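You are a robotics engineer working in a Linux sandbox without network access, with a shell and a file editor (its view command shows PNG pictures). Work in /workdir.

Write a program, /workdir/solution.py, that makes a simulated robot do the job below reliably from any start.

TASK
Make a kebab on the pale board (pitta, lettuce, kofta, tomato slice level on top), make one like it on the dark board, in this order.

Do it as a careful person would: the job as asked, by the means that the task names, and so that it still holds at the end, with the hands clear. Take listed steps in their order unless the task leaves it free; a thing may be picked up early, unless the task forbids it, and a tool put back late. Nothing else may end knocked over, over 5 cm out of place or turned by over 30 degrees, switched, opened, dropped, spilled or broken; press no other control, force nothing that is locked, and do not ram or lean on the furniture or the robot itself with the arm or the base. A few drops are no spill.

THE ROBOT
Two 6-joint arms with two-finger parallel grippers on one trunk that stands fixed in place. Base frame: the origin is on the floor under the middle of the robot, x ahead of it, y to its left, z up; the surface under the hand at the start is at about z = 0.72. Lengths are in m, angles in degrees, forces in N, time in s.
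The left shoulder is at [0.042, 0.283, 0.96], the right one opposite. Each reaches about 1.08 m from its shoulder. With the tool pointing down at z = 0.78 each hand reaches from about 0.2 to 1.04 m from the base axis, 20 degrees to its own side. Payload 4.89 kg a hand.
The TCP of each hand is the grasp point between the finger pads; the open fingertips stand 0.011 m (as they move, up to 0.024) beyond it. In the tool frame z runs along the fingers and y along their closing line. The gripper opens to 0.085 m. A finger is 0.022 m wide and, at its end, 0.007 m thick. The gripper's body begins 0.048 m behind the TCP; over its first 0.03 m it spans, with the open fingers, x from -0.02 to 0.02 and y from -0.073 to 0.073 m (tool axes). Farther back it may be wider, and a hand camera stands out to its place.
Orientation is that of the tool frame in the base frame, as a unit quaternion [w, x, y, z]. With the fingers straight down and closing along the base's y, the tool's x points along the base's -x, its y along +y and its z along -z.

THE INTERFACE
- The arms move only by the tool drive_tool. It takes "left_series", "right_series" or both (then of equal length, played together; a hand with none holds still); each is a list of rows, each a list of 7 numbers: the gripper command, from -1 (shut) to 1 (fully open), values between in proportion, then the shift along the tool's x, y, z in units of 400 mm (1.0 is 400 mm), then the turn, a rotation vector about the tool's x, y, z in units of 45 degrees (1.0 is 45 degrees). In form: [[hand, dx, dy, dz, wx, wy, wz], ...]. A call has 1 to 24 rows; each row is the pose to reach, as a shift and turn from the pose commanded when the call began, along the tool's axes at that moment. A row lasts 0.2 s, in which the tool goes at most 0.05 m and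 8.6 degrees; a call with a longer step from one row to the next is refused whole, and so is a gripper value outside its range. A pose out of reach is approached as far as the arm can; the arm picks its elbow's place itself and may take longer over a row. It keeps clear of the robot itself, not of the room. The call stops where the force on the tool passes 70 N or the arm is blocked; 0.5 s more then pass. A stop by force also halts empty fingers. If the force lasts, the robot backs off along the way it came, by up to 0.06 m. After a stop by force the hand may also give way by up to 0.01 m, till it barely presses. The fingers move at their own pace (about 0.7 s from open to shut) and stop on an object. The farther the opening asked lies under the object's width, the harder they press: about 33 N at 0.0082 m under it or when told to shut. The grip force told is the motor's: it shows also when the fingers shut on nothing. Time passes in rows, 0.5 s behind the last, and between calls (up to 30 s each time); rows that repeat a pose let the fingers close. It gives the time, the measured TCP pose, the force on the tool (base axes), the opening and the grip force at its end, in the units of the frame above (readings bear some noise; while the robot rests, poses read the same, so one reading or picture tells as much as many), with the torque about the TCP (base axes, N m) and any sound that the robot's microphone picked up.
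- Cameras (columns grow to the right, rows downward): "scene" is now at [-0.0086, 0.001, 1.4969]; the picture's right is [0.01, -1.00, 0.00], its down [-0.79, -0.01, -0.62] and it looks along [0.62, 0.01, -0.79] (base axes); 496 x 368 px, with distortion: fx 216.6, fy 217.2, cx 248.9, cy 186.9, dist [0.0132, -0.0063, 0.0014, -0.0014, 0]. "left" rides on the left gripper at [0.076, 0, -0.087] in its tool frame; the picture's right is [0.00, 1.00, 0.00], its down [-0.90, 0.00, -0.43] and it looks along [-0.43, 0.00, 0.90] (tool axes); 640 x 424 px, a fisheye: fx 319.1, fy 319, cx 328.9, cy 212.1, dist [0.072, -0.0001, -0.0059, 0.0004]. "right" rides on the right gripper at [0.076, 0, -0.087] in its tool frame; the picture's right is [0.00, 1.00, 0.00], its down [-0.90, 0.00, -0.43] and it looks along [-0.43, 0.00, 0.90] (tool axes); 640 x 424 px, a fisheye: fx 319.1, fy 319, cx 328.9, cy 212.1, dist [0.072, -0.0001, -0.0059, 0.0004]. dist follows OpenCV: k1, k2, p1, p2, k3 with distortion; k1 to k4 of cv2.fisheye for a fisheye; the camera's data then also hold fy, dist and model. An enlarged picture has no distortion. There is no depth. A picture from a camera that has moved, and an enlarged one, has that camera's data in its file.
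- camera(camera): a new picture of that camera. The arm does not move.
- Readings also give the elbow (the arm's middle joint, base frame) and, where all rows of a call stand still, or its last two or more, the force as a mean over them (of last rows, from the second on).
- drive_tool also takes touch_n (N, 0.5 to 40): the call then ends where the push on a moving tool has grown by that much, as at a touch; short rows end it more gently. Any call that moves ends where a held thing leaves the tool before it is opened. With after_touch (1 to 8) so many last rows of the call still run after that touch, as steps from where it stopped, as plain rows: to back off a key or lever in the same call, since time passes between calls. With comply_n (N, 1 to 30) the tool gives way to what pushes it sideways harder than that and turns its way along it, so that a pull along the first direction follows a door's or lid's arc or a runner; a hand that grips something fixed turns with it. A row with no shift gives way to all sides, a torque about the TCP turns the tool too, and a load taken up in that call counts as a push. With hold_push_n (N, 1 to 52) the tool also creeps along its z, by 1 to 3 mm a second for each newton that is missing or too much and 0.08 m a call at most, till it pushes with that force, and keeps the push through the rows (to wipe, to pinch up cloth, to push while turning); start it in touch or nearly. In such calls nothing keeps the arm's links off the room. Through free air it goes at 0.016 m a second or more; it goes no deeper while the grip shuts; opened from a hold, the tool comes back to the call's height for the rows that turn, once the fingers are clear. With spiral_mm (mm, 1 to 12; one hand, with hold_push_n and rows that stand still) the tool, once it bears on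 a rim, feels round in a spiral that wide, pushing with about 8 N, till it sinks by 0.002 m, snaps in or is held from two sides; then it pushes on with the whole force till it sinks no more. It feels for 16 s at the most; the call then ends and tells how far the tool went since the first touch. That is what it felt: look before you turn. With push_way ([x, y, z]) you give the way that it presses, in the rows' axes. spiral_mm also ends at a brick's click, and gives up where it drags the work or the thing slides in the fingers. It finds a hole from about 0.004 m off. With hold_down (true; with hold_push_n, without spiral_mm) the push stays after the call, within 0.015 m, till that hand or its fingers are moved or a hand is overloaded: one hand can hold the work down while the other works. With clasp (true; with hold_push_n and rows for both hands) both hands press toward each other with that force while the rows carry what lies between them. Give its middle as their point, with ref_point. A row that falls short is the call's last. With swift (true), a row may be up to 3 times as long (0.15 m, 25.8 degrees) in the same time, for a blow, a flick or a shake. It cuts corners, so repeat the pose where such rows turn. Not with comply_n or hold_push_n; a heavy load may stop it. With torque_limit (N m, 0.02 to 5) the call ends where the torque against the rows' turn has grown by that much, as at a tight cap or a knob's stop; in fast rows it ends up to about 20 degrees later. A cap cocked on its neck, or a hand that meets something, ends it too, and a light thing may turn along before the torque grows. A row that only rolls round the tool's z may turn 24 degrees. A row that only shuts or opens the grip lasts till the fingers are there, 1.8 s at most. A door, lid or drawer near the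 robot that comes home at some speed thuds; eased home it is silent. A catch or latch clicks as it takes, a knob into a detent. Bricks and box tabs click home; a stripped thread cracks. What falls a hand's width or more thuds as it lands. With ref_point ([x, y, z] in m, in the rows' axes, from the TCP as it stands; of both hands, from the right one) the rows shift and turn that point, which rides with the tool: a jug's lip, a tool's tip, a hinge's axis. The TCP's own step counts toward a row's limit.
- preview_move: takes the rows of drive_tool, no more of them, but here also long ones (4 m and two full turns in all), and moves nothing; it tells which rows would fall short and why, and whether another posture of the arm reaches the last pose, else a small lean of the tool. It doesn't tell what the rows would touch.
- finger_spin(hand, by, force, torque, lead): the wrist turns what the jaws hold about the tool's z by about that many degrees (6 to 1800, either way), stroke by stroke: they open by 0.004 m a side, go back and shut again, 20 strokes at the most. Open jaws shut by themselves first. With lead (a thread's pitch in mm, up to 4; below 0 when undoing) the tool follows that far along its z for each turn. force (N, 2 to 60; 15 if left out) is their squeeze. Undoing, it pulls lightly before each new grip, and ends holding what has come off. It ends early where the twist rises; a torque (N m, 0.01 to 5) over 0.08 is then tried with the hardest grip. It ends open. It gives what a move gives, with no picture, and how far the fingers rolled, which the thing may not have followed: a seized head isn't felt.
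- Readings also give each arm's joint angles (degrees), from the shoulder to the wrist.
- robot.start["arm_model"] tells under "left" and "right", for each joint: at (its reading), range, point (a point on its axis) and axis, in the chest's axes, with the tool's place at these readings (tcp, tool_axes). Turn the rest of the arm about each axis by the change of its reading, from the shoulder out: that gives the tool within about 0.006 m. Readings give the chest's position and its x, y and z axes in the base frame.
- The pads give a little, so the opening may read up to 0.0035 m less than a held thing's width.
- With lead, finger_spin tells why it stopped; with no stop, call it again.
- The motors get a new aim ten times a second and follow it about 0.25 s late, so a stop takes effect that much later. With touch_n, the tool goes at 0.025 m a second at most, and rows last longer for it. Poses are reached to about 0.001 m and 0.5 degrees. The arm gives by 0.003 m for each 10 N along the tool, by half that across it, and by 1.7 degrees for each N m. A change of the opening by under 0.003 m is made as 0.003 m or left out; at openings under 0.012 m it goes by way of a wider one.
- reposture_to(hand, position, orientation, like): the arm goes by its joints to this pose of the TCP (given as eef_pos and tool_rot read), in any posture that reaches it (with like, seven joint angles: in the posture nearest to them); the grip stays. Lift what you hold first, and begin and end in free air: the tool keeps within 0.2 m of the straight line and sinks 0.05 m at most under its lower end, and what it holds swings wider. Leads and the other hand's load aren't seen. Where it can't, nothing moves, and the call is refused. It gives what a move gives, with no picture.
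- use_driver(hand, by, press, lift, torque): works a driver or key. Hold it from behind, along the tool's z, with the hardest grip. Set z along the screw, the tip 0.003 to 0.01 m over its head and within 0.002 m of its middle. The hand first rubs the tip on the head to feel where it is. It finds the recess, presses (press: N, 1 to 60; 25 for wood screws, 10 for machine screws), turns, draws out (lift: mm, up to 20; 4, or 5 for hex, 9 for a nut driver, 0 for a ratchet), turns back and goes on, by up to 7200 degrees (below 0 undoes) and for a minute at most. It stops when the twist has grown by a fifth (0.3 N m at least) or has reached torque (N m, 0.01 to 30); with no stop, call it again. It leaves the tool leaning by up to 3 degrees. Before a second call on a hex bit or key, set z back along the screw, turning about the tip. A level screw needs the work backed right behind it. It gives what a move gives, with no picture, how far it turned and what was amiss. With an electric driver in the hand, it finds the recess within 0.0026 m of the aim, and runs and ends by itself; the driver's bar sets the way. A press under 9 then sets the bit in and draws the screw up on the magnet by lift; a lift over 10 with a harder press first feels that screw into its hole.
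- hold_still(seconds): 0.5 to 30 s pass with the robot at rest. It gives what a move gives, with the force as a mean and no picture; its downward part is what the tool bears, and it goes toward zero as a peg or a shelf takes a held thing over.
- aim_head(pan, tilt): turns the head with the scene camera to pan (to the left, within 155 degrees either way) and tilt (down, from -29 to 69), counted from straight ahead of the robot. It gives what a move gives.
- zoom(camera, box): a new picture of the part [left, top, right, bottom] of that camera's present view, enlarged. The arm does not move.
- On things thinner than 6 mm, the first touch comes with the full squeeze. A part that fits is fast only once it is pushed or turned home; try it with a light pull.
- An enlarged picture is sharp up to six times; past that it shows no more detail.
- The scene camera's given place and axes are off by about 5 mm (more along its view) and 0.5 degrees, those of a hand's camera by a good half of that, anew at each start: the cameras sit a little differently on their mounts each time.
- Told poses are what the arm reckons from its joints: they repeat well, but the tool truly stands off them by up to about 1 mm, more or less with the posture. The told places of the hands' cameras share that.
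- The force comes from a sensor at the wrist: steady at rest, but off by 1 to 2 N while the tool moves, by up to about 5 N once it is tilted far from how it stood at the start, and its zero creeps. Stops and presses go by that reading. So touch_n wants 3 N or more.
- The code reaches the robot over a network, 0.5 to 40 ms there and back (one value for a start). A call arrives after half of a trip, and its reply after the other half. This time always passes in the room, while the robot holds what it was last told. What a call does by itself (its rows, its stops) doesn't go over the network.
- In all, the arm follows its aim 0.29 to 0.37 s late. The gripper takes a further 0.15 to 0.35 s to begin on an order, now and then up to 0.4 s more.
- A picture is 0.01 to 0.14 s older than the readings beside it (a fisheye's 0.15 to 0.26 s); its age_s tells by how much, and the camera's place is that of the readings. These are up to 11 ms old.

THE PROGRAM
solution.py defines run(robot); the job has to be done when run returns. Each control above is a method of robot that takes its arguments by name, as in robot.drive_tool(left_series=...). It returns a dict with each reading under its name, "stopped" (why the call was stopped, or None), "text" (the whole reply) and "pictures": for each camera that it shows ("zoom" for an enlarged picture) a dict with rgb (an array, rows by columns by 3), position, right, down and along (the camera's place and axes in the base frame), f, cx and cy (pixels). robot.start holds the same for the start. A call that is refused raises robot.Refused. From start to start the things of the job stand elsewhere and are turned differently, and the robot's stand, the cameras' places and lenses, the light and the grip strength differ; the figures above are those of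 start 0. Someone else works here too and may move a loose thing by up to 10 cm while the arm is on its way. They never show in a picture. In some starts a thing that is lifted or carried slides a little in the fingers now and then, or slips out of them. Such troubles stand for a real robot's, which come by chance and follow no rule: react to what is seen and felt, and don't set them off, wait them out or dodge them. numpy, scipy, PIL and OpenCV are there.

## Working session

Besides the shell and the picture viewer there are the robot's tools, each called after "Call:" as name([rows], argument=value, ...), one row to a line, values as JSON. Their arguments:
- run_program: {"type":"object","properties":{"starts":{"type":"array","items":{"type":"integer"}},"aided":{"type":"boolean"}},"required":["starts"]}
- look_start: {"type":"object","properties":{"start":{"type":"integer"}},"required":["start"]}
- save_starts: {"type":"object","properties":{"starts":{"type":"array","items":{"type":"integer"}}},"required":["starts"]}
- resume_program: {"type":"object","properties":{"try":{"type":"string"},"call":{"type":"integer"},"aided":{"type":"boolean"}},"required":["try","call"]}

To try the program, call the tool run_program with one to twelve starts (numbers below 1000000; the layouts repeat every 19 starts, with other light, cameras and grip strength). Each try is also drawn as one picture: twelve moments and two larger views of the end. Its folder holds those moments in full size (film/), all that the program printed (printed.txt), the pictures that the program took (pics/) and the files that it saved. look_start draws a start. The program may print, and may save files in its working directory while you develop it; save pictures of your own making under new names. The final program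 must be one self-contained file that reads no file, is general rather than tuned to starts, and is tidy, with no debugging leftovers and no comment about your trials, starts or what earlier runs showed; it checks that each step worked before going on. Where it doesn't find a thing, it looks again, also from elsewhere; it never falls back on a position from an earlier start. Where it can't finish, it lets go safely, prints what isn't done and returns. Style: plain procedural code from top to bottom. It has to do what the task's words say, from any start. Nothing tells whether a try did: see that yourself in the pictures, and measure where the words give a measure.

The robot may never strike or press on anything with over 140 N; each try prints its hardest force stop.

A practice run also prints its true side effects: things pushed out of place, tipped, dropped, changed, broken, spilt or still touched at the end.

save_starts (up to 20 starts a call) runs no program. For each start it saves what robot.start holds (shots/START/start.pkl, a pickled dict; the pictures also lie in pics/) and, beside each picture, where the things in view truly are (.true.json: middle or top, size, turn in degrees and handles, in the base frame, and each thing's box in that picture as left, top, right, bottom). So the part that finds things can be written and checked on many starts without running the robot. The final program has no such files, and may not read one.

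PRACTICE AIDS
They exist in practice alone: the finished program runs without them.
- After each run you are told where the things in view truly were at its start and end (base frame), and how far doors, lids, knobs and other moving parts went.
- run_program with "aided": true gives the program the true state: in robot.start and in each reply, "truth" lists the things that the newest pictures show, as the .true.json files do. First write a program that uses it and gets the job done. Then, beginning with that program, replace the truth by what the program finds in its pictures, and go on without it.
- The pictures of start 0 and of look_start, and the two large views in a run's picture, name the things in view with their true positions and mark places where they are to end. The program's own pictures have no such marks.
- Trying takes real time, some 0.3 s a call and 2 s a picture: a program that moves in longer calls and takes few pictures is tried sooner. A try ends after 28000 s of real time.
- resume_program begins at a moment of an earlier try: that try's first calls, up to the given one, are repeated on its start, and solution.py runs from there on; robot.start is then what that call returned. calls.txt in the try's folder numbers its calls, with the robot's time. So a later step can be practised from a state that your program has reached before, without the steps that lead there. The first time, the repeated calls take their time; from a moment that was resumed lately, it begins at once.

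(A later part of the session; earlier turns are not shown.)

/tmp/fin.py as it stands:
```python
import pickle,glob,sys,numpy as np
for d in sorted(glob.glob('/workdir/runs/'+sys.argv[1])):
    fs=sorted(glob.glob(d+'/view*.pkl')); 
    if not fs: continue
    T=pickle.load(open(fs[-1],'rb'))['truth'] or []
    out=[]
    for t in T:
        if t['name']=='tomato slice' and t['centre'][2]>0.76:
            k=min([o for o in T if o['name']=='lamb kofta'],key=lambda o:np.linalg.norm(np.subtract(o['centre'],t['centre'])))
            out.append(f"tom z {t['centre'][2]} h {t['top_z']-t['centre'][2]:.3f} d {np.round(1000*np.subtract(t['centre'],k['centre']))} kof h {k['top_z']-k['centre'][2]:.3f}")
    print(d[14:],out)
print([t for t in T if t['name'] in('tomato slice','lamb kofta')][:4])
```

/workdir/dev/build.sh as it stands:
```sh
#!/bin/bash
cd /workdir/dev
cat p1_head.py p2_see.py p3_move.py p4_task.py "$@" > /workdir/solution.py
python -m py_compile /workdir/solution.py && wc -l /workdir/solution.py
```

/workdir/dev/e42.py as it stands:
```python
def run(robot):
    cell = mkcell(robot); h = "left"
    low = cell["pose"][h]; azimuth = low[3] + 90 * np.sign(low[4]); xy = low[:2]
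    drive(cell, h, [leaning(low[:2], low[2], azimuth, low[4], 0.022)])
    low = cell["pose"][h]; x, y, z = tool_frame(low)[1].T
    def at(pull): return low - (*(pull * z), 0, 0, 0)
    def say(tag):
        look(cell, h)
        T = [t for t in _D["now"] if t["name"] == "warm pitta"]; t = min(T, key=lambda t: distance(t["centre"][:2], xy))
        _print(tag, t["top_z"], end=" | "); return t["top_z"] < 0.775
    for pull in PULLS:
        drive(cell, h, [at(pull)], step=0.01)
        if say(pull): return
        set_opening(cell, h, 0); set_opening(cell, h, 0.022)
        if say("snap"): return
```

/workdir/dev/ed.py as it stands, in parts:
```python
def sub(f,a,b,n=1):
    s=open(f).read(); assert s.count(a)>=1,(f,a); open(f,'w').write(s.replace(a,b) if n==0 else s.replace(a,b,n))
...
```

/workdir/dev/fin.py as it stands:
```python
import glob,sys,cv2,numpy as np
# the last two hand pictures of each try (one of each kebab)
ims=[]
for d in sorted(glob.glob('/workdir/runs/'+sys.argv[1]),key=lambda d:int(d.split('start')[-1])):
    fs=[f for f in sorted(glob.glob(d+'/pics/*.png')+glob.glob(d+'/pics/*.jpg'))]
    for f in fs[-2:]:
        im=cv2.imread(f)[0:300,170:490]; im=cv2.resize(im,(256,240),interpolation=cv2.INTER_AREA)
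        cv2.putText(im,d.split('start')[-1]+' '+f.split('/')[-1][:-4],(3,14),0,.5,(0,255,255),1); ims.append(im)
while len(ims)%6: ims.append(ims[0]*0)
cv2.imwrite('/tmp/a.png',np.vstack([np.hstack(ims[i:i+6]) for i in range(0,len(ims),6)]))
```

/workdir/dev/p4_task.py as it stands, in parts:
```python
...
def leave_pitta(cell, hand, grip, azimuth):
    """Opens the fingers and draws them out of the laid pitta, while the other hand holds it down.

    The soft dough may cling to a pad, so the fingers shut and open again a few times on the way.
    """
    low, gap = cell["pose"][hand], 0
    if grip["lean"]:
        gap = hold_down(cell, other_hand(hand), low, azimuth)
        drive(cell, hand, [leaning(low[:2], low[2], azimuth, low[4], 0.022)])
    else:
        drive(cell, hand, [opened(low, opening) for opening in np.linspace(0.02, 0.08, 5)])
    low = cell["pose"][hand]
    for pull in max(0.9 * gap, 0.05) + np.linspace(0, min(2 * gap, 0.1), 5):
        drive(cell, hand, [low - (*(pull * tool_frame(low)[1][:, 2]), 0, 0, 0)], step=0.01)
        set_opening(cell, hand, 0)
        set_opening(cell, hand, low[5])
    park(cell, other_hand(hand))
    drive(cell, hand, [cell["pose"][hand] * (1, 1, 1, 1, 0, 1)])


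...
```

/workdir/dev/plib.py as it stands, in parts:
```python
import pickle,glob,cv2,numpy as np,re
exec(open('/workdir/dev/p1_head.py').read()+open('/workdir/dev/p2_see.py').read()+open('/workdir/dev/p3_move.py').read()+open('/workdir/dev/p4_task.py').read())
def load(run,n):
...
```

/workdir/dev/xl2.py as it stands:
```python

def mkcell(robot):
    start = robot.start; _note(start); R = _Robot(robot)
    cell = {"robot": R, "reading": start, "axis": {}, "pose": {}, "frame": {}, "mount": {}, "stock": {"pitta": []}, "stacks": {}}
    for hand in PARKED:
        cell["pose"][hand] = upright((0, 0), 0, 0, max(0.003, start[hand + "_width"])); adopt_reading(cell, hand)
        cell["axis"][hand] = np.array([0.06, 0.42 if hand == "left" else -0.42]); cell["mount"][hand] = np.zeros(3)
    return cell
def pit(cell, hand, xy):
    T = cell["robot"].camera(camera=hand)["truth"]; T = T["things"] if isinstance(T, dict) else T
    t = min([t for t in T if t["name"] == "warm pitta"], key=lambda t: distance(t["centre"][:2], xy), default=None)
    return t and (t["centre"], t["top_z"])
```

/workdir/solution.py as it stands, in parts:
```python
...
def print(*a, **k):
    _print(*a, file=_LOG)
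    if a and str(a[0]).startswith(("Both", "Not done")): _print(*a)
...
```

Call:
resume_program(try="088_start85", call=30, aided=true)

```text
start 85: the program ran to its end; ended at 81 s after 26 calls; force stops 0; side effects: warm pitta is still touched; picture: runs/096_start85/film.png
truly, at the start (base frame, m): warm pitta middle [0.446, 0.241, 0.751]; warm pitta middle [0.7, 0.195, 0.751]; cos lettuce leaf middle [0.558, -0.493, 0.732], turned -73.0 degrees; cos lettuce leaf middle [0.653, -0.464, 0.732], turned -73.0 degrees; lamb kofta middle [0.412, -0.541, 0.734]; lamb kofta middle [0.481, -0.522, 0.733]; tomato slice middle [0.75, -0.041, 0.729]; tomato slice middle [0.744, -0.116, 0.729]; pale board middle [0.387, -0.019, 0.729], turned 98.0 degrees; dark board middle [0.566, -0.202, 0.729], turned -86.0 degrees; white fillings tray middle [0.537, -0.501, 0.726], turned -73.0 degrees; white tomato dish middle [0.747, -0.078, 0.724], turned -94.0 degrees; slatted trivet middle [0.7, 0.196, 0.734], turned -74.0 degrees; slatted trivet middle [0.446, 0.24, 0.734], turned -85.0 degrees
truly, at the end (base frame, m): warm pitta middle [0.385, 0.003, 0.758]; warm pitta middle [0.7, 0.195, 0.751]; lamb kofta middle [0.412, -0.541, 0.734]; lamb kofta middle [0.481, -0.522, 0.733]; tomato slice middle [0.75, -0.041, 0.729]; tomato slice middle [0.744, -0.116, 0.729]; pale board middle [0.387, -0.018, 0.729], turned 98.0 degrees; dark board middle [0.566, -0.202, 0.729], turned -86.0 degrees; slatted trivet middle [0.446, 0.24, 0.734], turned -85.0 degrees; slatted trivet middle [0.7, 0.196, 0.734], turned -74.0 degrees; white tomato dish middle [0.747, -0.078, 0.724], turned -94.0 degrees
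0.0513 0.782 | snap 0.782 | 0.076 0.802 | snap 0.801 | 0.1 0.819 | snap 0.817 | 0.125 0.837 | snap 0.837 | 0.15 0.856 | snap 0.856 |
```

```bash
cd /workdir/dev; echo "PULLS = (0.08, 0.1, 0.12, 0.14, 0.16)" > x.py; ./build.sh hooks.py xl2.py e42.py x.py
```

```text
1237 /workdir/solution.py
```

Call:
resume_program(try="053_start26", call=27, aided=true)

```text
start 26: the program ran to its end; ended at 67 s after 26 calls; force stops 0; side effects: warm pitta is still touched; picture: runs/097_start26/film.png
truly, at the start (base frame, m): warm pitta middle [0.573, 0.475, 0.751]; warm pitta middle [0.762, 0.42, 0.751]; cos lettuce leaf middle [0.714, -0.296, 0.732], turned -92.0 degrees; cos lettuce leaf middle [0.813, -0.299, 0.732], turned -92.0 degrees; lamb kofta middle [0.56, -0.294, 0.734]; lamb kofta middle [0.632, -0.299, 0.733]; tomato slice middle [0.779, 0.096, 0.729]; tomato slice middle [0.792, 0.021, 0.729]; pale board middle [0.475, 0.214, 0.729], turned -125.0 degrees; dark board middle [0.517, -0.028, 0.729], turned 169.0 degrees; white fillings tray middle [0.691, -0.297, 0.726], turned -92.0 degrees; slatted trivet middle [0.573, 0.474, 0.734], turned -90.0 degrees; white tomato dish middle [0.786, 0.059, 0.724], turned -80.0 degrees; slatted trivet middle [0.762, 0.421, 0.734], turned -61.0 degrees
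truly, at the end (base frame, m): warm pitta middle [0.485, 0.224, 0.763]; warm pitta middle [0.762, 0.42, 0.751]; lamb kofta middle [0.56, -0.294, 0.734]; lamb kofta middle [0.632, -0.299, 0.733]; tomato slice middle [0.779, 0.096, 0.729]; tomato slice middle [0.792, 0.021, 0.729]; pale board middle [0.475, 0.214, 0.729], turned -125.0 degrees; dark board middle [0.517, -0.028, 0.729], turned 169.0 degrees; slatted trivet middle [0.573, 0.474, 0.734], turned -90.0 degrees; slatted trivet middle [0.762, 0.421, 0.734], turned -61.0 degrees; white tomato dish middle [0.786, 0.059, 0.724], turned -80.0 degrees
0.08 0.812 | snap 0.812 | 0.1 0.828 | snap 0.828 | 0.12 0.848 | snap 0.851 | 0.14 0.867 | snap 0.868 | 0.16 0.883 | snap 0.884 |
```

```bash
cd /workdir/dev; python - <<'E'
from ed import *
sub('p4_task.py','for pull in max(0.9 * gap, 0.05) + np.linspace(0, min(2 * gap, 0.1), 5):','for pull in max(gap + 0.025, 0.05) + np.linspace(0, min(1.5 * gap, 0.07), 5):')
E
./rg.sh 088_start85 112 128 | cut -c1-150; echo; ./rg.sh 088_start89 165 171 | cut -c1-150; echo;  ./rg.sh 088_start99 408 425 | cut -c1-150
```

```text
 #112 r x3 p [0.4821, -0.5215, 0.7834] w 0.0583 gf 0.1 
 spot: kofta [ 0.481 -0.519] yaw 108 z 0.7240 fit 0.55 | err [0. 3.] tz 0.733
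 #114 r x1 p [0.4813, -0.5191, 0.7651] w 0.0583 gf 0.0 
 #115 r x11 p [0.4816, -0.5192, 0.7432] w 0.0583 gf 0.2 STOP 10 touch
 #116 r x1 p [0.4807, -0.5192, 0.7509] w 0.0583 gf 0.0 
 #117 r x1 p [0.4811, -0.5193, 0.7522] w 0.0308 gf 4.0 
 pick_filling: kofta [ 0.481 -0.519] yaw 108 z 0.7240 fit 0.55 | err [-1. 3.] tz 0.733
 #118 r x14 p [0.4804, -0.519, 0.7907] w 0.03 gf 0.1 STOP 2 LOST
 approach_stack: False
 #120 r x3 p [0.4896, -0.5474, 0.8354] w 0.0851 gf 0.0 
 spot: kofta [ 0.4814 -0.5191] yaw 107 z 0.7240 fit 0.59 | err [-0.6 2.9] tz 0.733
 choose_grip: {cost: -0.16, along: 0, turn: 0, width: 0.042, across: 0.0, opening: 0.058}
 #122 r x3 p [0.4816, -0.519, 0.783] w 0.0583 gf 0.1 
 spot: kofta [ 0.4814 -0.5191] yaw 106 z 0.7240 fit 0.59 | err [-0.6 2.9] tz 0.733
 #124 r x1 p [0.4814, -0.5192, 0.7655] w 0.0583 gf 0.0 
 #125 r x11 p [0.4815, -0.5193, 0.7432] w 0.0583 gf 0.1 STOP 10 touch
 #126 r x1 p [0.4806, -0.5189, 0.7515] w 0.0583 gf 0.0 
 #127 r x1 p [0.4811, -0.5192, 0.7521] w 0.034 gf 0.1 
 #128 r x1 p [0.4811, -0.5192, 0.7511] w 0.0583 gf 0.1 

 #165 r x1 p [0.5642, -0.3029, 0.7572] w 0.0848 gf 0.0 
 #166 r x11 p [0.5646, -0.303, 0.7357] w 0.0848 gf 0.3 STOP 10 touch
 #167 r x1 p [0.5651, -0.304, 0.7409] w 0.0848 gf 0.0 
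 #168 r x1 p [0.5654, -0.304, 0.7406] w 0.0775 gf 0.3 STOP 1 LOST
 #169 r x1 p [0.5654, -0.304, 0.7406] w 0.0853 gf 0.0 
 #170 r x1 p [0.5655, -0.304, 0.7421] w 0.0753 gf 6.2 
 pick_filling: lettuce [ 0.565 -0.298] yaw 90 z 0.7247 fit 0.82 | err [ 1. -3.] tz 0.732 yaw -89.0
 #171 r x10 p [0.6936, -0.037, 0.8359] w 0.0753 gf 5.8 
 T leaf [0.693, -0.029, 0.825] yaw -94.0 tilt 1
 follow_stack: True pitta [ 0.567 -0.056] yaw 85 z 0.7380 fit 0.70 | err [ 0. -5.] tz 0.741
 approach_stack: True
 slid: None

 #408 r x13 p [0.531, -0.1412, 0.8358] w 0.0752 gf 3.8 
 T leaf [0.54, -0.14, 0.824] yaw -161.0 tilt 0
 follow_stack: True pitta [ 0.461 -0.034] yaw 20 z 0.7380 fit 0.76 | err [-8. 0.] tz 0.741
 approach_stack: True
 slid: None
 #410 r x5 p [0.4542, -0.0367, 0.7859] w 0.0752 gf 3.9 
 T leaf [0.463, -0.035, 0.774] yaw -161.0 tilt 0
 #411 r x6 p [0.4547, -0.0364, 0.7641] w 0.0752 gf 4.2 
 T leaf [0.464, -0.035, 0.753] yaw -161.0 tilt 0
 #412 r x1 p [0.4547, -0.0364, 0.7641] w 0.0852 gf 0.1 
 #413 r x3 p [0.4545, -0.0364, 0.794] w 0.0852 gf 0.1 
 #414 r x2 p [0.4886, -0.0238, 0.8569] w 0.0852 gf 0.0 
 spot: lettuce [ 0.464 -0.036] yaw 19 z 0.7450 fit 0.85 | err [-0. -1.] tz 0.751 yaw -162.0
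 lies_right: True
 add_layer: True
 #416 r x13 p [0.4502, -0.5599, 1.0123] w 0.0852 gf 0.1 
 spot: kofta [ 0.742 -0.197] yaw 76 z 0.7240 fit 0.42 | err [20. 4.] tz 0.734
 search: kofta [ 0.742 -0.197] yaw 76 z 0.7240 fit 0.42 | err [20. 4.] tz 0.734
 #419 r x12 p [0.7488, -0.1684, 0.8358] w 0.0852 gf 0.0 
 spot: kofta [ 0.723 -0.2 ] yaw 74 z 0.7240 fit 0.56 | err [1. 1.] tz 0.734
 choose_grip: {cost: 0.01, along: 0, turn: 0, width: 0.042, across: -0.002, opening: 0.054}
 #421 r x4 p [0.7246, -0.2007, 0.7847] w 0.0544 gf 0.0 
 spot: kofta [ 0.723 -0.199] yaw 74 z 0.7240 fit 0.55 | err [1. 2.] tz 0.734
 #423 r x1 p [0.7244, -0.1997, 0.7662] w 0.0544 gf 0.1 
 #424 r x11 p [0.7253, -0.1996, 0.7438] w 0.0544 gf 0.2 STOP 11 touch
 #425 r x1 p [0.7239, -0.1997, 0.751] w 0.0544 gf 0.1 
```

```bash
cd /workdir/dev; mkdir -p v10; cp p1_head.py p2_see.py p3_move.py p4_task.py v10/; ./build.sh; cd /workdir; awk 'length>120{print FILENAME": "FNR}' solution.py; python -m pyflakes solution.py 2>&1 | head; python - <<'E'
import ast,re
src=open('/workdir/solution.py').read(); t=ast.parse(src)
names=[n.name for n in t.body if isinstance(n,ast.FunctionDef)]
for n in t.body:
    if isinstance(n,ast.Assign):
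        for x in ast.walk(n.targets[0]):
            if isinstance(x,ast.Name): names.append(x.id)
    if isinstance(n,(ast.Import,ast.ImportFrom)): names+=[a.asname or a.name for a in n.names]
print('unused:',[n for n in names if len(re.findall(r'\b'+n+r'\b',src))<2])
for f in [n for n in ast.walk(t) if isinstance(n,ast.FunctionDef)]:
    used={x.id for x in ast.walk(f) if isinstance(x,ast.Name) and isinstance(x.ctx,ast.Load)}
    un=[a.arg for a in f.args.args if a.arg not in used]+[x.id for x in ast.walk(f) if isinstance(x,ast.Name) and isinstance(x.ctx,ast.Store) and x.id not in used and x.id!='_']
    if un: print(f.name,un)
print(re.findall(r'.*(?:print|open\(|truth|pickle).*',src))
E
grep -n -A3 "^def read_frame" solution.py | head; grep -n -B4 "^# -----" solution.py | cut -c1-60 | grep -c "^[0-9]*-$"; tail -c 200 solution.py
```

```text
1136 /workdir/solution.py
python3.13: No module named pyflakes
unused: []
['    footprint = np.stack(np.meshgrid(np.linspace(-0.011, 0.011, 12), np.linspace(-0.001, 0.0085, 11))).reshape(2, -1)', '                cost += taken(point_on(frame, footprint[0, :, None], side * (gap + footprint[1, :, None])))', '    print("Both kebabs are made." if undone is None else f"Not done: {undone}.")']
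175:def read_frame(reading, hand):
176-    """The TCP's position and rotation matrix in a reading."""
177-    quaternion = np.roll(reading[hand + "_tool_rot"], -1)
178-    return np.array(reading[hand + "_eef_pos"]), Rotation.from_quat(quaternion).as_matrix()
14
as the robot refused a call ({refusal})"
    for hand in PARKED:
        put_down(cell, hand)
        park(cell, hand)
    print("Both kebabs are made." if undone is None else f"Not done: {undone}.")
```

Call:
run_program(starts=[102,103,104,105,106,107,108,109,110,111,112,113])

```text
start 102: the program ran to its end; ended at 345 s after 216 calls; force stops 0; side effects: none; picture: runs/098_start102/film.png
truly, at the start (base frame, m): warm pitta middle [0.573, 0.475, 0.751]; warm pitta middle [0.762, 0.42, 0.751]; cos lettuce leaf middle [0.714, -0.296, 0.732], turned -92.0 degrees; cos lettuce leaf middle [0.813, -0.299, 0.732], turned -92.0 degrees; lamb kofta middle [0.56, -0.294, 0.734]; lamb kofta middle [0.632, -0.299, 0.733]; tomato slice middle [0.779, 0.096, 0.729]; tomato slice middle [0.792, 0.021, 0.729]; pale board middle [0.475, 0.214, 0.729], turned -125.0 degrees; dark board middle [0.517, -0.028, 0.729], turned 169.0 degrees; slatted trivet middle [0.762, 0.421, 0.734], turned -61.0 degrees; white fillings tray middle [0.691, -0.297, 0.726], turned -92.0 degrees; white tomato dish middle [0.786, 0.059, 0.724], turned -80.0 degrees; slatted trivet middle [0.573, 0.474, 0.734], turned -90.0 degrees
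truly, at the end (base frame, m): warm pitta middle [0.482, 0.221, 0.741]; warm pitta middle [0.507, -0.033, 0.741]; cos lettuce leaf middle [0.512, -0.033, 0.749], turned 168.0 degrees; cos lettuce leaf middle [0.481, 0.218, 0.75], turned -125.0 degrees; lamb kofta middle [0.512, -0.035, 0.756]; lamb kofta middle [0.478, 0.214, 0.756]; tomato slice middle [0.51, -0.034, 0.769]; tomato slice middle [0.479, 0.214, 0.77]; pale board middle [0.475, 0.214, 0.729], turned -125.0 degrees; dark board middle [0.517, -0.028, 0.729], turned 169.0 degrees; slatted trivet middle [0.573, 0.474, 0.734], turned -90.0 degrees; slatted trivet middle [0.762, 0.421, 0.734], turned -61.0 degrees
Both kebabs are made.

start 103: the program ran to its end; ended at 335 s after 224 calls; force stops 0; side effects: none; picture: runs/098_start103/film.png
truly, at the start (base frame, m): warm pitta middle [0.474, 0.328, 0.751]; warm pitta middle [0.748, 0.235, 0.751]; cos lettuce leaf middle [0.556, -0.409, 0.732], turned -85.0 degrees; cos lettuce leaf middle [0.654, -0.4, 0.732], turned -85.0 degrees; lamb kofta middle [0.403, -0.424, 0.734]; lamb kofta middle [0.475, -0.421, 0.733]; tomato slice middle [0.767, 0.066, 0.729]; tomato slice middle [0.732, -0.001, 0.729]; pale board middle [0.568, 0.085, 0.729], turned -95.0 degrees; dark board middle [0.452, -0.161, 0.729], turned 98.0 degrees; white fillings tray middle [0.533, -0.412, 0.726], turned -85.0 degrees; white tomato dish middle [0.749, 0.033, 0.724], turned -117.0 degrees; slatted trivet middle [0.748, 0.236, 0.734], turned -73.0 degrees; slatted trivet middle [0.473, 0.327, 0.734], turned -114.0 degrees
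truly, at the end (base frame, m): warm pitta middle [0.568, 0.082, 0.741]; warm pitta middle [0.454, -0.165, 0.741]; cos lettuce leaf middle [0.567, 0.085, 0.75], turned -93.0 degrees; cos lettuce leaf middle [0.455, -0.174, 0.749], turned -84.0 degrees; lamb kofta middle [0.453, -0.176, 0.756]; lamb kofta middle [0.568, 0.08, 0.756]; tomato slice middle [0.453, -0.174, 0.769]; tomato slice middle [0.567, 0.083, 0.769]; pale board middle [0.568, 0.085, 0.729], turned -95.0 degrees; dark board middle [0.452, -0.161, 0.729], turned 98.0 degrees; white fillings tray middle [0.533, -0.412, 0.726], turned -85.0 degrees; slatted trivet middle [0.473, 0.327, 0.734], turned -114.0 degrees
Both kebabs are made.

start 104: the program ran to its end; ended at 327 s after 222 calls; force stops 0; side effects: none; picture: runs/098_start104/film.png
truly, at the start (base frame, m): warm pitta middle [0.446, 0.241, 0.751]; warm pitta middle [0.7, 0.195, 0.751]; cos lettuce leaf middle [0.558, -0.493, 0.732], turned -73.0 degrees; cos lettuce leaf middle [0.653, -0.464, 0.732], turned -73.0 degrees; lamb kofta middle [0.412, -0.541, 0.734]; lamb kofta middle [0.481, -0.522, 0.733]; tomato slice middle [0.75, -0.041, 0.729]; tomato slice middle [0.744, -0.116, 0.729]; pale board middle [0.387, -0.019, 0.729], turned 98.0 degrees; dark board middle [0.566, -0.202, 0.729], turned -86.0 degrees; white fillings tray middle [0.537, -0.501, 0.726], turned -73.0 degrees; slatted trivet middle [0.7, 0.196, 0.734], turned -74.0 degrees; white tomato dish middle [0.747, -0.078, 0.724], turned -94.0 degrees; slatted trivet middle [0.446, 0.24, 0.734], turned -85.0 degrees
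truly, at the end (base frame, m): warm pitta middle [0.386, -0.019, 0.741]; warm pitta middle [0.568, -0.21, 0.741]; cos lettuce leaf middle [0.388, -0.016, 0.75], turned -79.0 degrees; cos lettuce leaf middle [0.564, -0.215, 0.749], turned -80.0 degrees; lamb kofta middle [0.562, -0.219, 0.756]; lamb kofta middle [0.389, -0.02, 0.756]; tomato slice middle [0.387, -0.015, 0.769]; tomato slice middle [0.56, -0.217, 0.769]; pale board middle [0.387, -0.018, 0.729], turned 98.0 degrees; dark board middle [0.566, -0.202, 0.729], turned -86.0 degrees; white fillings tray middle [0.537, -0.501, 0.726], turned -73.0 degrees; slatted trivet middle [0.446, 0.24, 0.734], turned -85.0 degrees
Both kebabs are made.

start 105: the program ran to its end; ended at 334 s after 213 calls; force stops 0; side effects: none; picture: runs/098_start105/film.png
truly, at the start (base frame, m): warm pitta middle [0.615, 0.415, 0.751]; warm pitta middle [0.794, 0.447, 0.751]; cos lettuce leaf middle [0.768, -0.316, 0.732], turned -87.0 degrees; cos lettuce leaf middle [0.867, -0.311, 0.732], turned -87.0 degrees; lamb kofta middle [0.615, -0.327, 0.734]; lamb kofta middle [0.686, -0.326, 0.733]; tomato slice middle [0.837, -0.002, 0.729]; tomato slice middle [0.873, -0.069, 0.729]; pale board middle [0.596, 0.194, 0.729], turned 122.0 degrees; dark board middle [0.592, -0.071, 0.729], turned 163.0 degrees; slatted trivet middle [0.614, 0.415, 0.734], turned -116.0 degrees; white fillings tray middle [0.745, -0.319, 0.726], turned -87.0 degrees; slatted trivet middle [0.794, 0.447, 0.734], turned -78.0 degrees
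truly, at the end (base frame, m): warm pitta middle [0.593, 0.189, 0.741]; warm pitta middle [0.598, -0.075, 0.741]; cos lettuce leaf middle [0.606, -0.078, 0.749], turned 164.0 degrees; cos lettuce leaf middle [0.594, 0.194, 0.749], turned -54.0 degrees; lamb kofta middle [0.604, -0.079, 0.755]; lamb kofta middle [0.598, 0.192, 0.756]; tomato slice middle [0.601, -0.078, 0.769]; tomato slice middle [0.594, 0.197, 0.769]; pale board middle [0.596, 0.194, 0.729], turned 122.0 degrees; dark board middle [0.592, -0.071, 0.729], turned 163.0 degrees; slatted trivet middle [0.614, 0.415, 0.734], turned -116.0 degrees
Both kebabs are made.

start 106: the program ran to its end; ended at 344 s after 218 calls; force stops 0; side effects: none; picture: runs/098_start106/film.png
truly, at the start (base frame, m): warm pitta middle [0.551, 0.322, 0.751]; warm pitta middle [0.789, 0.342, 0.751]; cos lettuce leaf middle [0.555, -0.316, 0.732], turned -93.0 degrees; cos lettuce leaf middle [0.653, -0.322, 0.732], turned -93.0 degrees; lamb kofta middle [0.401, -0.311, 0.734]; lamb kofta middle [0.473, -0.318, 0.733]; tomato slice middle [0.721, 0.11, 0.729]; tomato slice middle [0.696, 0.038, 0.729]; pale board middle [0.322, 0.132, 0.729], turned -6.0 degrees; dark board middle [0.387, -0.064, 0.729], turned 6.0 degrees; white fillings tray middle [0.532, -0.317, 0.726], turned -93.0 degrees; slatted trivet middle [0.551, 0.322, 0.734], turned -91.0 degrees; white tomato dish middle [0.708, 0.074, 0.724], turned -109.0 degrees
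truly, at the end (base frame, m): warm pitta middle [0.326, 0.133, 0.741]; warm pitta middle [0.387, -0.063, 0.741]; cos lettuce leaf middle [0.392, -0.06, 0.749], turned -173.0 degrees; cos lettuce leaf middle [0.324, 0.135, 0.75], turned 175.0 degrees; lamb kofta middle [0.389, -0.059, 0.756]; lamb kofta middle [0.328, 0.136, 0.756]; tomato slice middle [0.385, -0.058, 0.769]; tomato slice middle [0.321, 0.139, 0.769]; pale board middle [0.322, 0.132, 0.729], turned -6.0 degrees; dark board middle [0.387, -0.064, 0.729], turned 6.0 degrees; slatted trivet middle [0.551, 0.322, 0.734], turned -91.0 degrees; white fillings tray middle [0.532, -0.317, 0.726], turned -93.0 degrees
Both kebabs are made.

start 107: the program ran to its end; ended at 331 s after 217 calls; force stops 0; side effects: none; picture: runs/098_start107/film.png
truly, at the start (base frame, m): warm pitta middle [0.572, 0.267, 0.751]; warm pitta middle [0.826, 0.259, 0.751]; cos lettuce leaf middle [0.708, -0.441, 0.732], turned -110.0 degrees; cos lettuce leaf middle [0.801, -0.475, 0.732], turned -110.0 degrees; lamb kofta middle [0.563, -0.39, 0.734]; lamb kofta middle [0.629, -0.418, 0.733]; tomato slice middle [0.846, -0.039, 0.729]; tomato slice middle [0.831, -0.113, 0.729]; pale board middle [0.572, 0.072, 0.729], turned -174.0 degrees; dark board middle [0.558, -0.138, 0.729], turned -83.0 degrees; white fillings tray middle [0.686, -0.434, 0.726], turned -110.0 degrees; slatted trivet middle [0.571, 0.266, 0.734], turned -110.0 degrees; slatted trivet middle [0.826, 0.26, 0.734], turned -58.0 degrees
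truly, at the end (base frame, m): warm pitta middle [0.576, 0.072, 0.741]; warm pitta middle [0.553, -0.142, 0.741]; cos lettuce leaf middle [0.578, 0.072, 0.75], turned -174.0 degrees; cos lettuce leaf middle [0.557, -0.145, 0.749], turned -85.0 degrees; lamb kofta middle [0.556, -0.143, 0.756]; lamb kofta middle [0.575, 0.07, 0.756]; tomato slice middle [0.558, -0.145, 0.769]; tomato slice middle [0.576, 0.069, 0.769]; pale board middle [0.572, 0.072, 0.729], turned -174.0 degrees; dark board middle [0.558, -0.138, 0.729], turned -83.0 degrees; white fillings tray middle [0.686, -0.434, 0.726], turned -110.0 degrees; slatted trivet middle [0.571, 0.266, 0.734], turned -110.0 degrees
Both kebabs are made.

start 108: the program ran to its end; ended at 411 s after 273 calls; force stops 0; side effects: none; picture: runs/098_start108/film.png
truly, at the start (base frame, m): warm pitta middle [0.46, 0.426, 0.751]; warm pitta middle [0.752, 0.332, 0.751]; cos lettuce leaf middle [0.565, -0.298, 0.732], turned -89.0 degrees; cos lettuce leaf middle [0.663, -0.296, 0.732], turned -89.0 degrees; lamb kofta middle [0.411, -0.303, 0.734]; lamb kofta middle [0.482, -0.304, 0.733]; tomato slice middle [0.739, 0.0, 0.729]; tomato slice middle [0.766, -0.071, 0.729]; pale board middle [0.535, 0.196, 0.729], turned -134.0 degrees; dark board middle [0.568, -0.061, 0.729], turned -92.0 degrees; white fillings tray middle [0.541, -0.3, 0.726], turned -89.0 degrees; slatted trivet middle [0.752, 0.332, 0.734], turned -121.0 degrees; slatted trivet middle [0.459, 0.425, 0.734], turned -60.0 degrees; white tomato dish middle [0.753, -0.035, 0.724], turned -70.0 degrees
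truly, at the end (base frame, m): warm pitta middle [0.567, -0.058, 0.741]; warm pitta middle [0.53, 0.19, 0.741]; cos lettuce leaf middle [0.533, 0.193, 0.75], turned -135.0 degrees; cos lettuce leaf middle [0.569, -0.059, 0.75], turned -96.0 degrees; lamb kofta middle [0.568, -0.059, 0.756]; lamb kofta middle [0.533, 0.19, 0.756]; tomato slice middle [0.536, 0.191, 0.769]; tomato slice middle [0.567, -0.062, 0.77]; pale board middle [0.535, 0.196, 0.729], turned -134.0 degrees; dark board middle [0.568, -0.061, 0.729], turned -92.0 degrees; slatted trivet middle [0.459, 0.425, 0.734], turned -60.0 degrees; white fillings tray middle [0.541, -0.3, 0.726], turned -89.0 degrees
Both kebabs are made.

start 109: the program ran to its end; ended at 372 s after 226 calls; force stops 0; side effects: none; picture: runs/098_start109/film.png
truly, at the start (base frame, m): warm pitta middle [0.64, 0.43, 0.751]; warm pitta middle [0.827, 0.376, 0.751]; cos lettuce leaf middle [0.717, -0.347, 0.732], turned -105.0 degrees; cos lettuce leaf middle [0.812, -0.373, 0.732], turned -105.0 degrees; lamb kofta middle [0.568, -0.311, 0.734]; lamb kofta middle [0.636, -0.332, 0.733]; tomato slice middle [0.792, 0.169, 0.729]; tomato slice middle [0.811, 0.096, 0.729]; pale board middle [0.584, 0.162, 0.729], turned 75.0 degrees; dark board middle [0.525, -0.071, 0.729], turned 11.0 degrees; white fillings tray middle [0.694, -0.343, 0.726], turned -105.0 degrees; slatted trivet middle [0.64, 0.429, 0.734], turned -92.0 degrees; white tomato dish middle [0.801, 0.133, 0.724], turned -76.0 degrees; slatted trivet middle [0.827, 0.377, 0.734], turned -93.0 degrees
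truly, at the end (base frame, m): warm pitta middle [0.583, 0.16, 0.742]; warm pitta middle [0.525, -0.07, 0.741]; cos lettuce leaf middle [0.578, 0.153, 0.75], turned -109.0 degrees; cos lettuce leaf middle [0.519, -0.07, 0.749], turned -176.0 degrees; lamb kofta middle [0.517, -0.069, 0.756]; lamb kofta middle [0.577, 0.152, 0.756]; tomato slice middle [0.516, -0.069, 0.769]; tomato slice middle [0.577, 0.154, 0.769]; pale board middle [0.584, 0.162, 0.729], turned 75.0 degrees; dark board middle [0.525, -0.071, 0.729], turned 11.0 degrees; slatted trivet middle [0.64, 0.429, 0.734], turned -92.0 degrees; white fillings tray middle [0.694, -0.343, 0.726], turned -105.0 degrees
Both kebabs are made.

start 110: the program ran to its end; ended at 322 s after 209 calls; force stops 0; side effects: none; picture: runs/098_start110/film.png
truly, at the start (base frame, m): warm pitta middle [0.62, 0.332, 0.751]; warm pitta middle [0.793, 0.301, 0.751]; cos lettuce leaf middle [0.666, -0.4, 0.732], turned -87.0 degrees; cos lettuce leaf middle [0.764, -0.395, 0.732], turned -87.0 degrees; lamb kofta middle [0.513, -0.412, 0.734]; lamb kofta middle [0.584, -0.411, 0.733]; tomato slice middle [0.831, -0.101, 0.729]; tomato slice middle [0.864, -0.169, 0.729]; pale board middle [0.56, 0.09, 0.729], turned 16.0 degrees; dark board middle [0.625, -0.13, 0.729], turned -92.0 degrees; white fillings tray middle [0.643, -0.403, 0.726], turned -87.0 degrees; slatted trivet middle [0.62, 0.331, 0.734], turned -80.0 degrees; slatted trivet middle [0.794, 0.302, 0.734], turned -105.0 degrees; white tomato dish middle [0.848, -0.135, 0.724], turned -64.0 degrees
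truly, at the end (base frame, m): warm pitta middle [0.563, 0.086, 0.741]; warm pitta middle [0.624, -0.133, 0.741]; cos lettuce leaf middle [0.62, -0.134, 0.75], turned -90.0 degrees; cos lettuce leaf middle [0.565, 0.087, 0.75], turned 19.0 degrees; lamb kofta middle [0.616, -0.135, 0.756]; lamb kofta middle [0.563, 0.086, 0.756]; tomato slice middle [0.563, 0.085, 0.769]; tomato slice middle [0.615, -0.137, 0.769]; pale board middle [0.56, 0.09, 0.729], turned 16.0 degrees; dark board middle [0.625, -0.13, 0.729], turned -92.0 degrees; white fillings tray middle [0.643, -0.403, 0.726], turned -87.0 degrees; slatted trivet middle [0.62, 0.331, 0.734], turned -80.0 degrees
Both kebabs are made.

start 111: the program ran to its end; ended at 345 s after 213 calls; force stops 0; side effects: none; picture: runs/098_start111/film.png
truly, at the start (base frame, m): warm pitta middle [0.59, 0.415, 0.751]; warm pitta middle [0.798, 0.289, 0.751]; cos lettuce leaf middle [0.652, -0.303, 0.732], turned -86.0 degrees; cos lettuce leaf middle [0.75, -0.296, 0.732], turned -86.0 degrees; lamb kofta middle [0.499, -0.317, 0.734]; lamb kofta middle [0.571, -0.315, 0.733]; tomato slice middle [0.813, 0.083, 0.729]; tomato slice middle [0.794, 0.01, 0.729]; pale board middle [0.587, 0.173, 0.729], turned 92.0 degrees; dark board middle [0.55, -0.064, 0.729], turned -86.0 degrees; slatted trivet middle [0.798, 0.29, 0.734], turned -70.0 degrees; white fillings tray middle [0.629, -0.306, 0.726], turned -86.0 degrees; slatted trivet middle [0.59, 0.414, 0.734], turned -67.0 degrees; white tomato dish middle [0.803, 0.047, 0.724], turned -104.0 degrees
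truly, at the end (base frame, m): warm pitta middle [0.585, 0.172, 0.741]; warm pitta middle [0.55, -0.066, 0.741]; cos lettuce leaf middle [0.582, 0.173, 0.749], turned -90.0 degrees; cos lettuce leaf middle [0.547, -0.077, 0.749], turned -93.0 degrees; lamb kofta middle [0.545, -0.078, 0.755]; lamb kofta middle [0.584, 0.169, 0.755]; tomato slice middle [0.545, -0.075, 0.769]; tomato slice middle [0.585, 0.168, 0.769]; pale board middle [0.587, 0.173, 0.729], turned 92.0 degrees; dark board middle [0.55, -0.064, 0.729], turned -86.0 degrees; slatted trivet middle [0.59, 0.414, 0.734], turned -67.0 degrees; white fillings tray middle [0.629, -0.306, 0.726], turned -86.0 degrees
Both kebabs are made.

start 112: the program ran to its end; ended at 323 s after 216 calls; force stops 0; side effects: none; picture: runs/098_start112/film.png
truly, at the start (base frame, m): warm pitta middle [0.568, 0.327, 0.751]; warm pitta middle [0.81, 0.268, 0.751]; cos lettuce leaf middle [0.717, -0.449, 0.732], turned -97.0 degrees; cos lettuce leaf middle [0.815, -0.461, 0.732], turned -97.0 degrees; lamb kofta middle [0.564, -0.433, 0.734]; lamb kofta middle [0.635, -0.444, 0.733]; tomato slice middle [0.831, -0.029, 0.729]; tomato slice middle [0.875, -0.092, 0.729]; pale board middle [0.599, 0.062, 0.729], turned 8.0 degrees; dark board middle [0.559, -0.156, 0.729], turned 84.0 degrees; white fillings tray middle [0.694, -0.447, 0.726], turned -97.0 degrees; slatted trivet middle [0.568, 0.326, 0.734], turned -103.0 degrees; slatted trivet middle [0.81, 0.268, 0.734], turned -124.0 degrees
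truly, at the end (base frame, m): warm pitta middle [0.604, 0.059, 0.741]; warm pitta middle [0.556, -0.143, 0.741]; cos lettuce leaf middle [0.6, 0.059, 0.75], turned -171.0 degrees; cos lettuce leaf middle [0.555, -0.143, 0.75], turned -99.0 degrees; lamb kofta middle [0.553, -0.144, 0.756]; lamb kofta middle [0.598, 0.057, 0.756]; tomato slice middle [0.6, 0.055, 0.769]; tomato slice middle [0.552, -0.145, 0.769]; pale board middle [0.599, 0.062, 0.729], turned 8.0 degrees; dark board middle [0.559, -0.156, 0.729], turned 84.0 degrees; slatted trivet middle [0.568, 0.326, 0.734], turned -103.0 degrees; white fillings tray middle [0.694, -0.447, 0.726], turned -97.0 degrees
Both kebabs are made.

start 113: the program ran to its end; ended at 301 s after 212 calls; force stops 0; side effects: none; picture: runs/098_start113/film.png
truly, at the start (base frame, m): warm pitta middle [0.475, 0.263, 0.751]; warm pitta middle [0.791, 0.201, 0.751]; cos lettuce leaf middle [0.576, -0.473, 0.732], turned -87.0 degrees; cos lettuce leaf middle [0.674, -0.468, 0.732], turned -87.0 degrees; lamb kofta middle [0.422, -0.483, 0.734]; lamb kofta middle [0.494, -0.482, 0.733]; tomato slice middle [0.749, 0.018, 0.729]; tomato slice middle [0.751, -0.058, 0.729]; pale board middle [0.534, 0.03, 0.729], turned -37.0 degrees; dark board middle [0.496, -0.221, 0.729], turned 29.0 degrees; white fillings tray middle [0.553, -0.475, 0.726], turned -87.0 degrees; white tomato dish middle [0.75, -0.02, 0.724], turned -89.0 degrees; slatted trivet middle [0.791, 0.201, 0.734], turned -93.0 degrees; slatted trivet middle [0.475, 0.263, 0.734], turned -97.0 degrees
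truly, at the end (base frame, m): warm pitta middle [0.503, -0.219, 0.741]; warm pitta middle [0.52, 0.037, 0.741]; cos lettuce leaf middle [0.522, 0.039, 0.75], turned -34.0 degrees; cos lettuce leaf middle [0.5, -0.219, 0.75], turned 27.0 degrees; lamb kofta middle [0.501, -0.217, 0.756]; lamb kofta middle [0.526, 0.037, 0.756]; tomato slice middle [0.503, -0.218, 0.77]; tomato slice middle [0.522, 0.041, 0.769]; pale board middle [0.534, 0.03, 0.729], turned -37.0 degrees; dark board middle [0.496, -0.221, 0.729], turned 29.0 degrees; white fillings tray middle [0.553, -0.475, 0.726], turned -87.0 degrees; slatted trivet middle [0.475, 0.263, 0.734], turned -97.0 degrees
Both kebabs are made.
```

```bash
cd /workdir/dev; python fin.py '098_*'; head -5 ../runs/098_start108/calls.txt; cat ../runs/098_start108/printed.txt; ls ../runs/098_start108/pics/*.png | sed 's/.*\///; s/.png//' | tr '\n' ' '; echo; ls ../runs/098_start109/pics/*.png | sed 's/.*\///; s/.png//' | tr '\n' ' '; for s in 102 103 104 105 106 107 108 109 110 111 112 113; do echo -n "$s:$(ls ../runs/098_start$s/pics/*.png | wc -l) "; done; grep -hv "s drive_tool$\|s camera$\|s preview_move$\|s zoom$" ../runs/098_*/calls.txt | head
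```

```text
1 3.4 s drive_tool
2 5.3 s drive_tool
3 5.3 s camera
4 5.3 s zoom
5 10.0 s drive_tool
Both kebabs are made.
000_left 000_right 000_scene 004_scene 005_zoom 007_left 010_left 034_left 071_left 075_left 079_left 081_left 095_left 120_left 122_left 129_left 133_right 135_right 142_right 149_right 151_right 153_right 160_right 167_right 169_right 171_right 178_right 185_right 188_left 190_left 206_left 237_left 239_left 243_right 245_right 251_right 253_right 259_right 262_right 268_right 274_right 277_right 279_right 285_right 292_right 294_right 296_right 302_right 309_right 311_right 313_right 
000_left 000_right 000_scene 004_scene 005_zoom 007_left 010_left 028_left 064_left 067_left 071_right 073_right 080_right 087_right 090_right 092_right 099_right 106_right 110_left 112_left 119_left 128_right 131_left 133_left 140_left 142_left 159_left 189_left 191_left 195_right 197_right 203_right 205_right 214_right 220_right 223_right 225_right 231_right 238_right 241_left 243_left 250_left 257_right 259_right 261_right 102:43 103:47 104:43 105:43 106:43 107:45 108:51 109:45 110:43 111:44 112:43 113:43 
```

View /tmp/a.png

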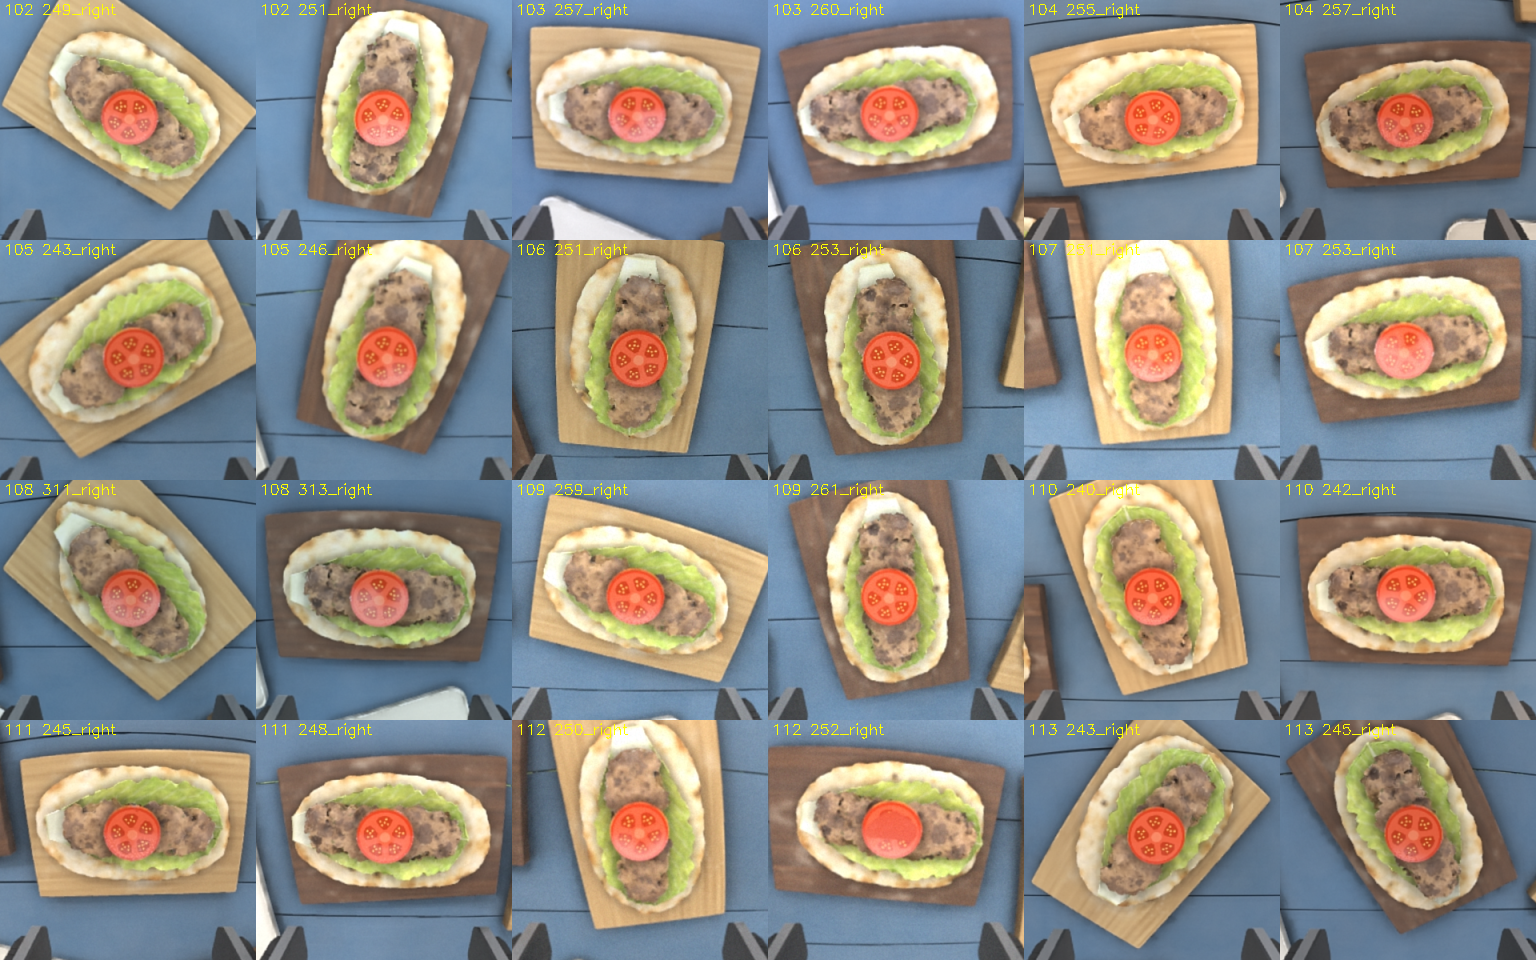

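```bash
cd /workdir/dev; cat > vp.py <<'E'
import cv2,sys,glob,numpy as np
cols=int(sys.argv[1]); W=1560//cols; ims=[]
for n in sys.argv[2:]:
    if not n.isdigit(): d=n; continue
    f=min(glob.glob(f'/workdir/runs/{d}/pics/*.png'),key=lambda f:abs(int(f.split('/')[-1][:3])-int(n)-0.1))
    im=cv2.resize(cv2.imread(f),(W,W*424//640),interpolation=cv2.INTER_AREA); cv2.putText(im,d[9:]+' '+f.split('/')[-1][:-4],(3,14),0,.5,(0,255,255),1); ims.append(im)
while len(ims)%cols: ims.append(ims[0]*0)
cv2.imwrite('/tmp/a.png',np.vstack([np.hstack(ims[i:i+cols]) for i in range(0,len(ims),cols)]))
E
L=$(ls ../runs/098_start112/pics/*.png | sed 's/.*\///; s/_.*//' | tail -7 | head -5 | tr '\n' ' '); echo $L; python vp.py 4 098_start112 $L 098_start108 34 71 75 79 95 120 129; tail -32 ../runs/098_start112/calls.txt | tr '\n' ';'
```

```text
230 233 235 241 248
185 278.4 s drive_tool;186 279.3 s drive_tool;187 281.4 s drive_tool;188 284.5 s drive_tool;189 284.5 s camera;190 286.1 s drive_tool;191 288.0 s drive_tool;192 289.5 s drive_tool;193 290.8 s drive_tool;194 292.8 s drive_tool;195 292.8 s camera;196 295.8 s drive_tool;197 295.9 s camera;198 297.1 s drive_tool;199 297.1 s camera;200 298.1 s drive_tool;201 300.7 s drive_tool;202 301.6 s drive_tool;203 303.8 s drive_tool;204 307.3 s drive_tool;205 307.3 s camera;206 308.7 s drive_tool;207 310.6 s drive_tool;208 311.9 s drive_tool;209 313.2 s drive_tool;210 315.1 s drive_tool;211 315.2 s camera;212 318.1 s drive_tool;213 318.2 s camera;214 320.0 s drive_tool;215 320.0 s camera;216 322.9 s drive_tool;
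```

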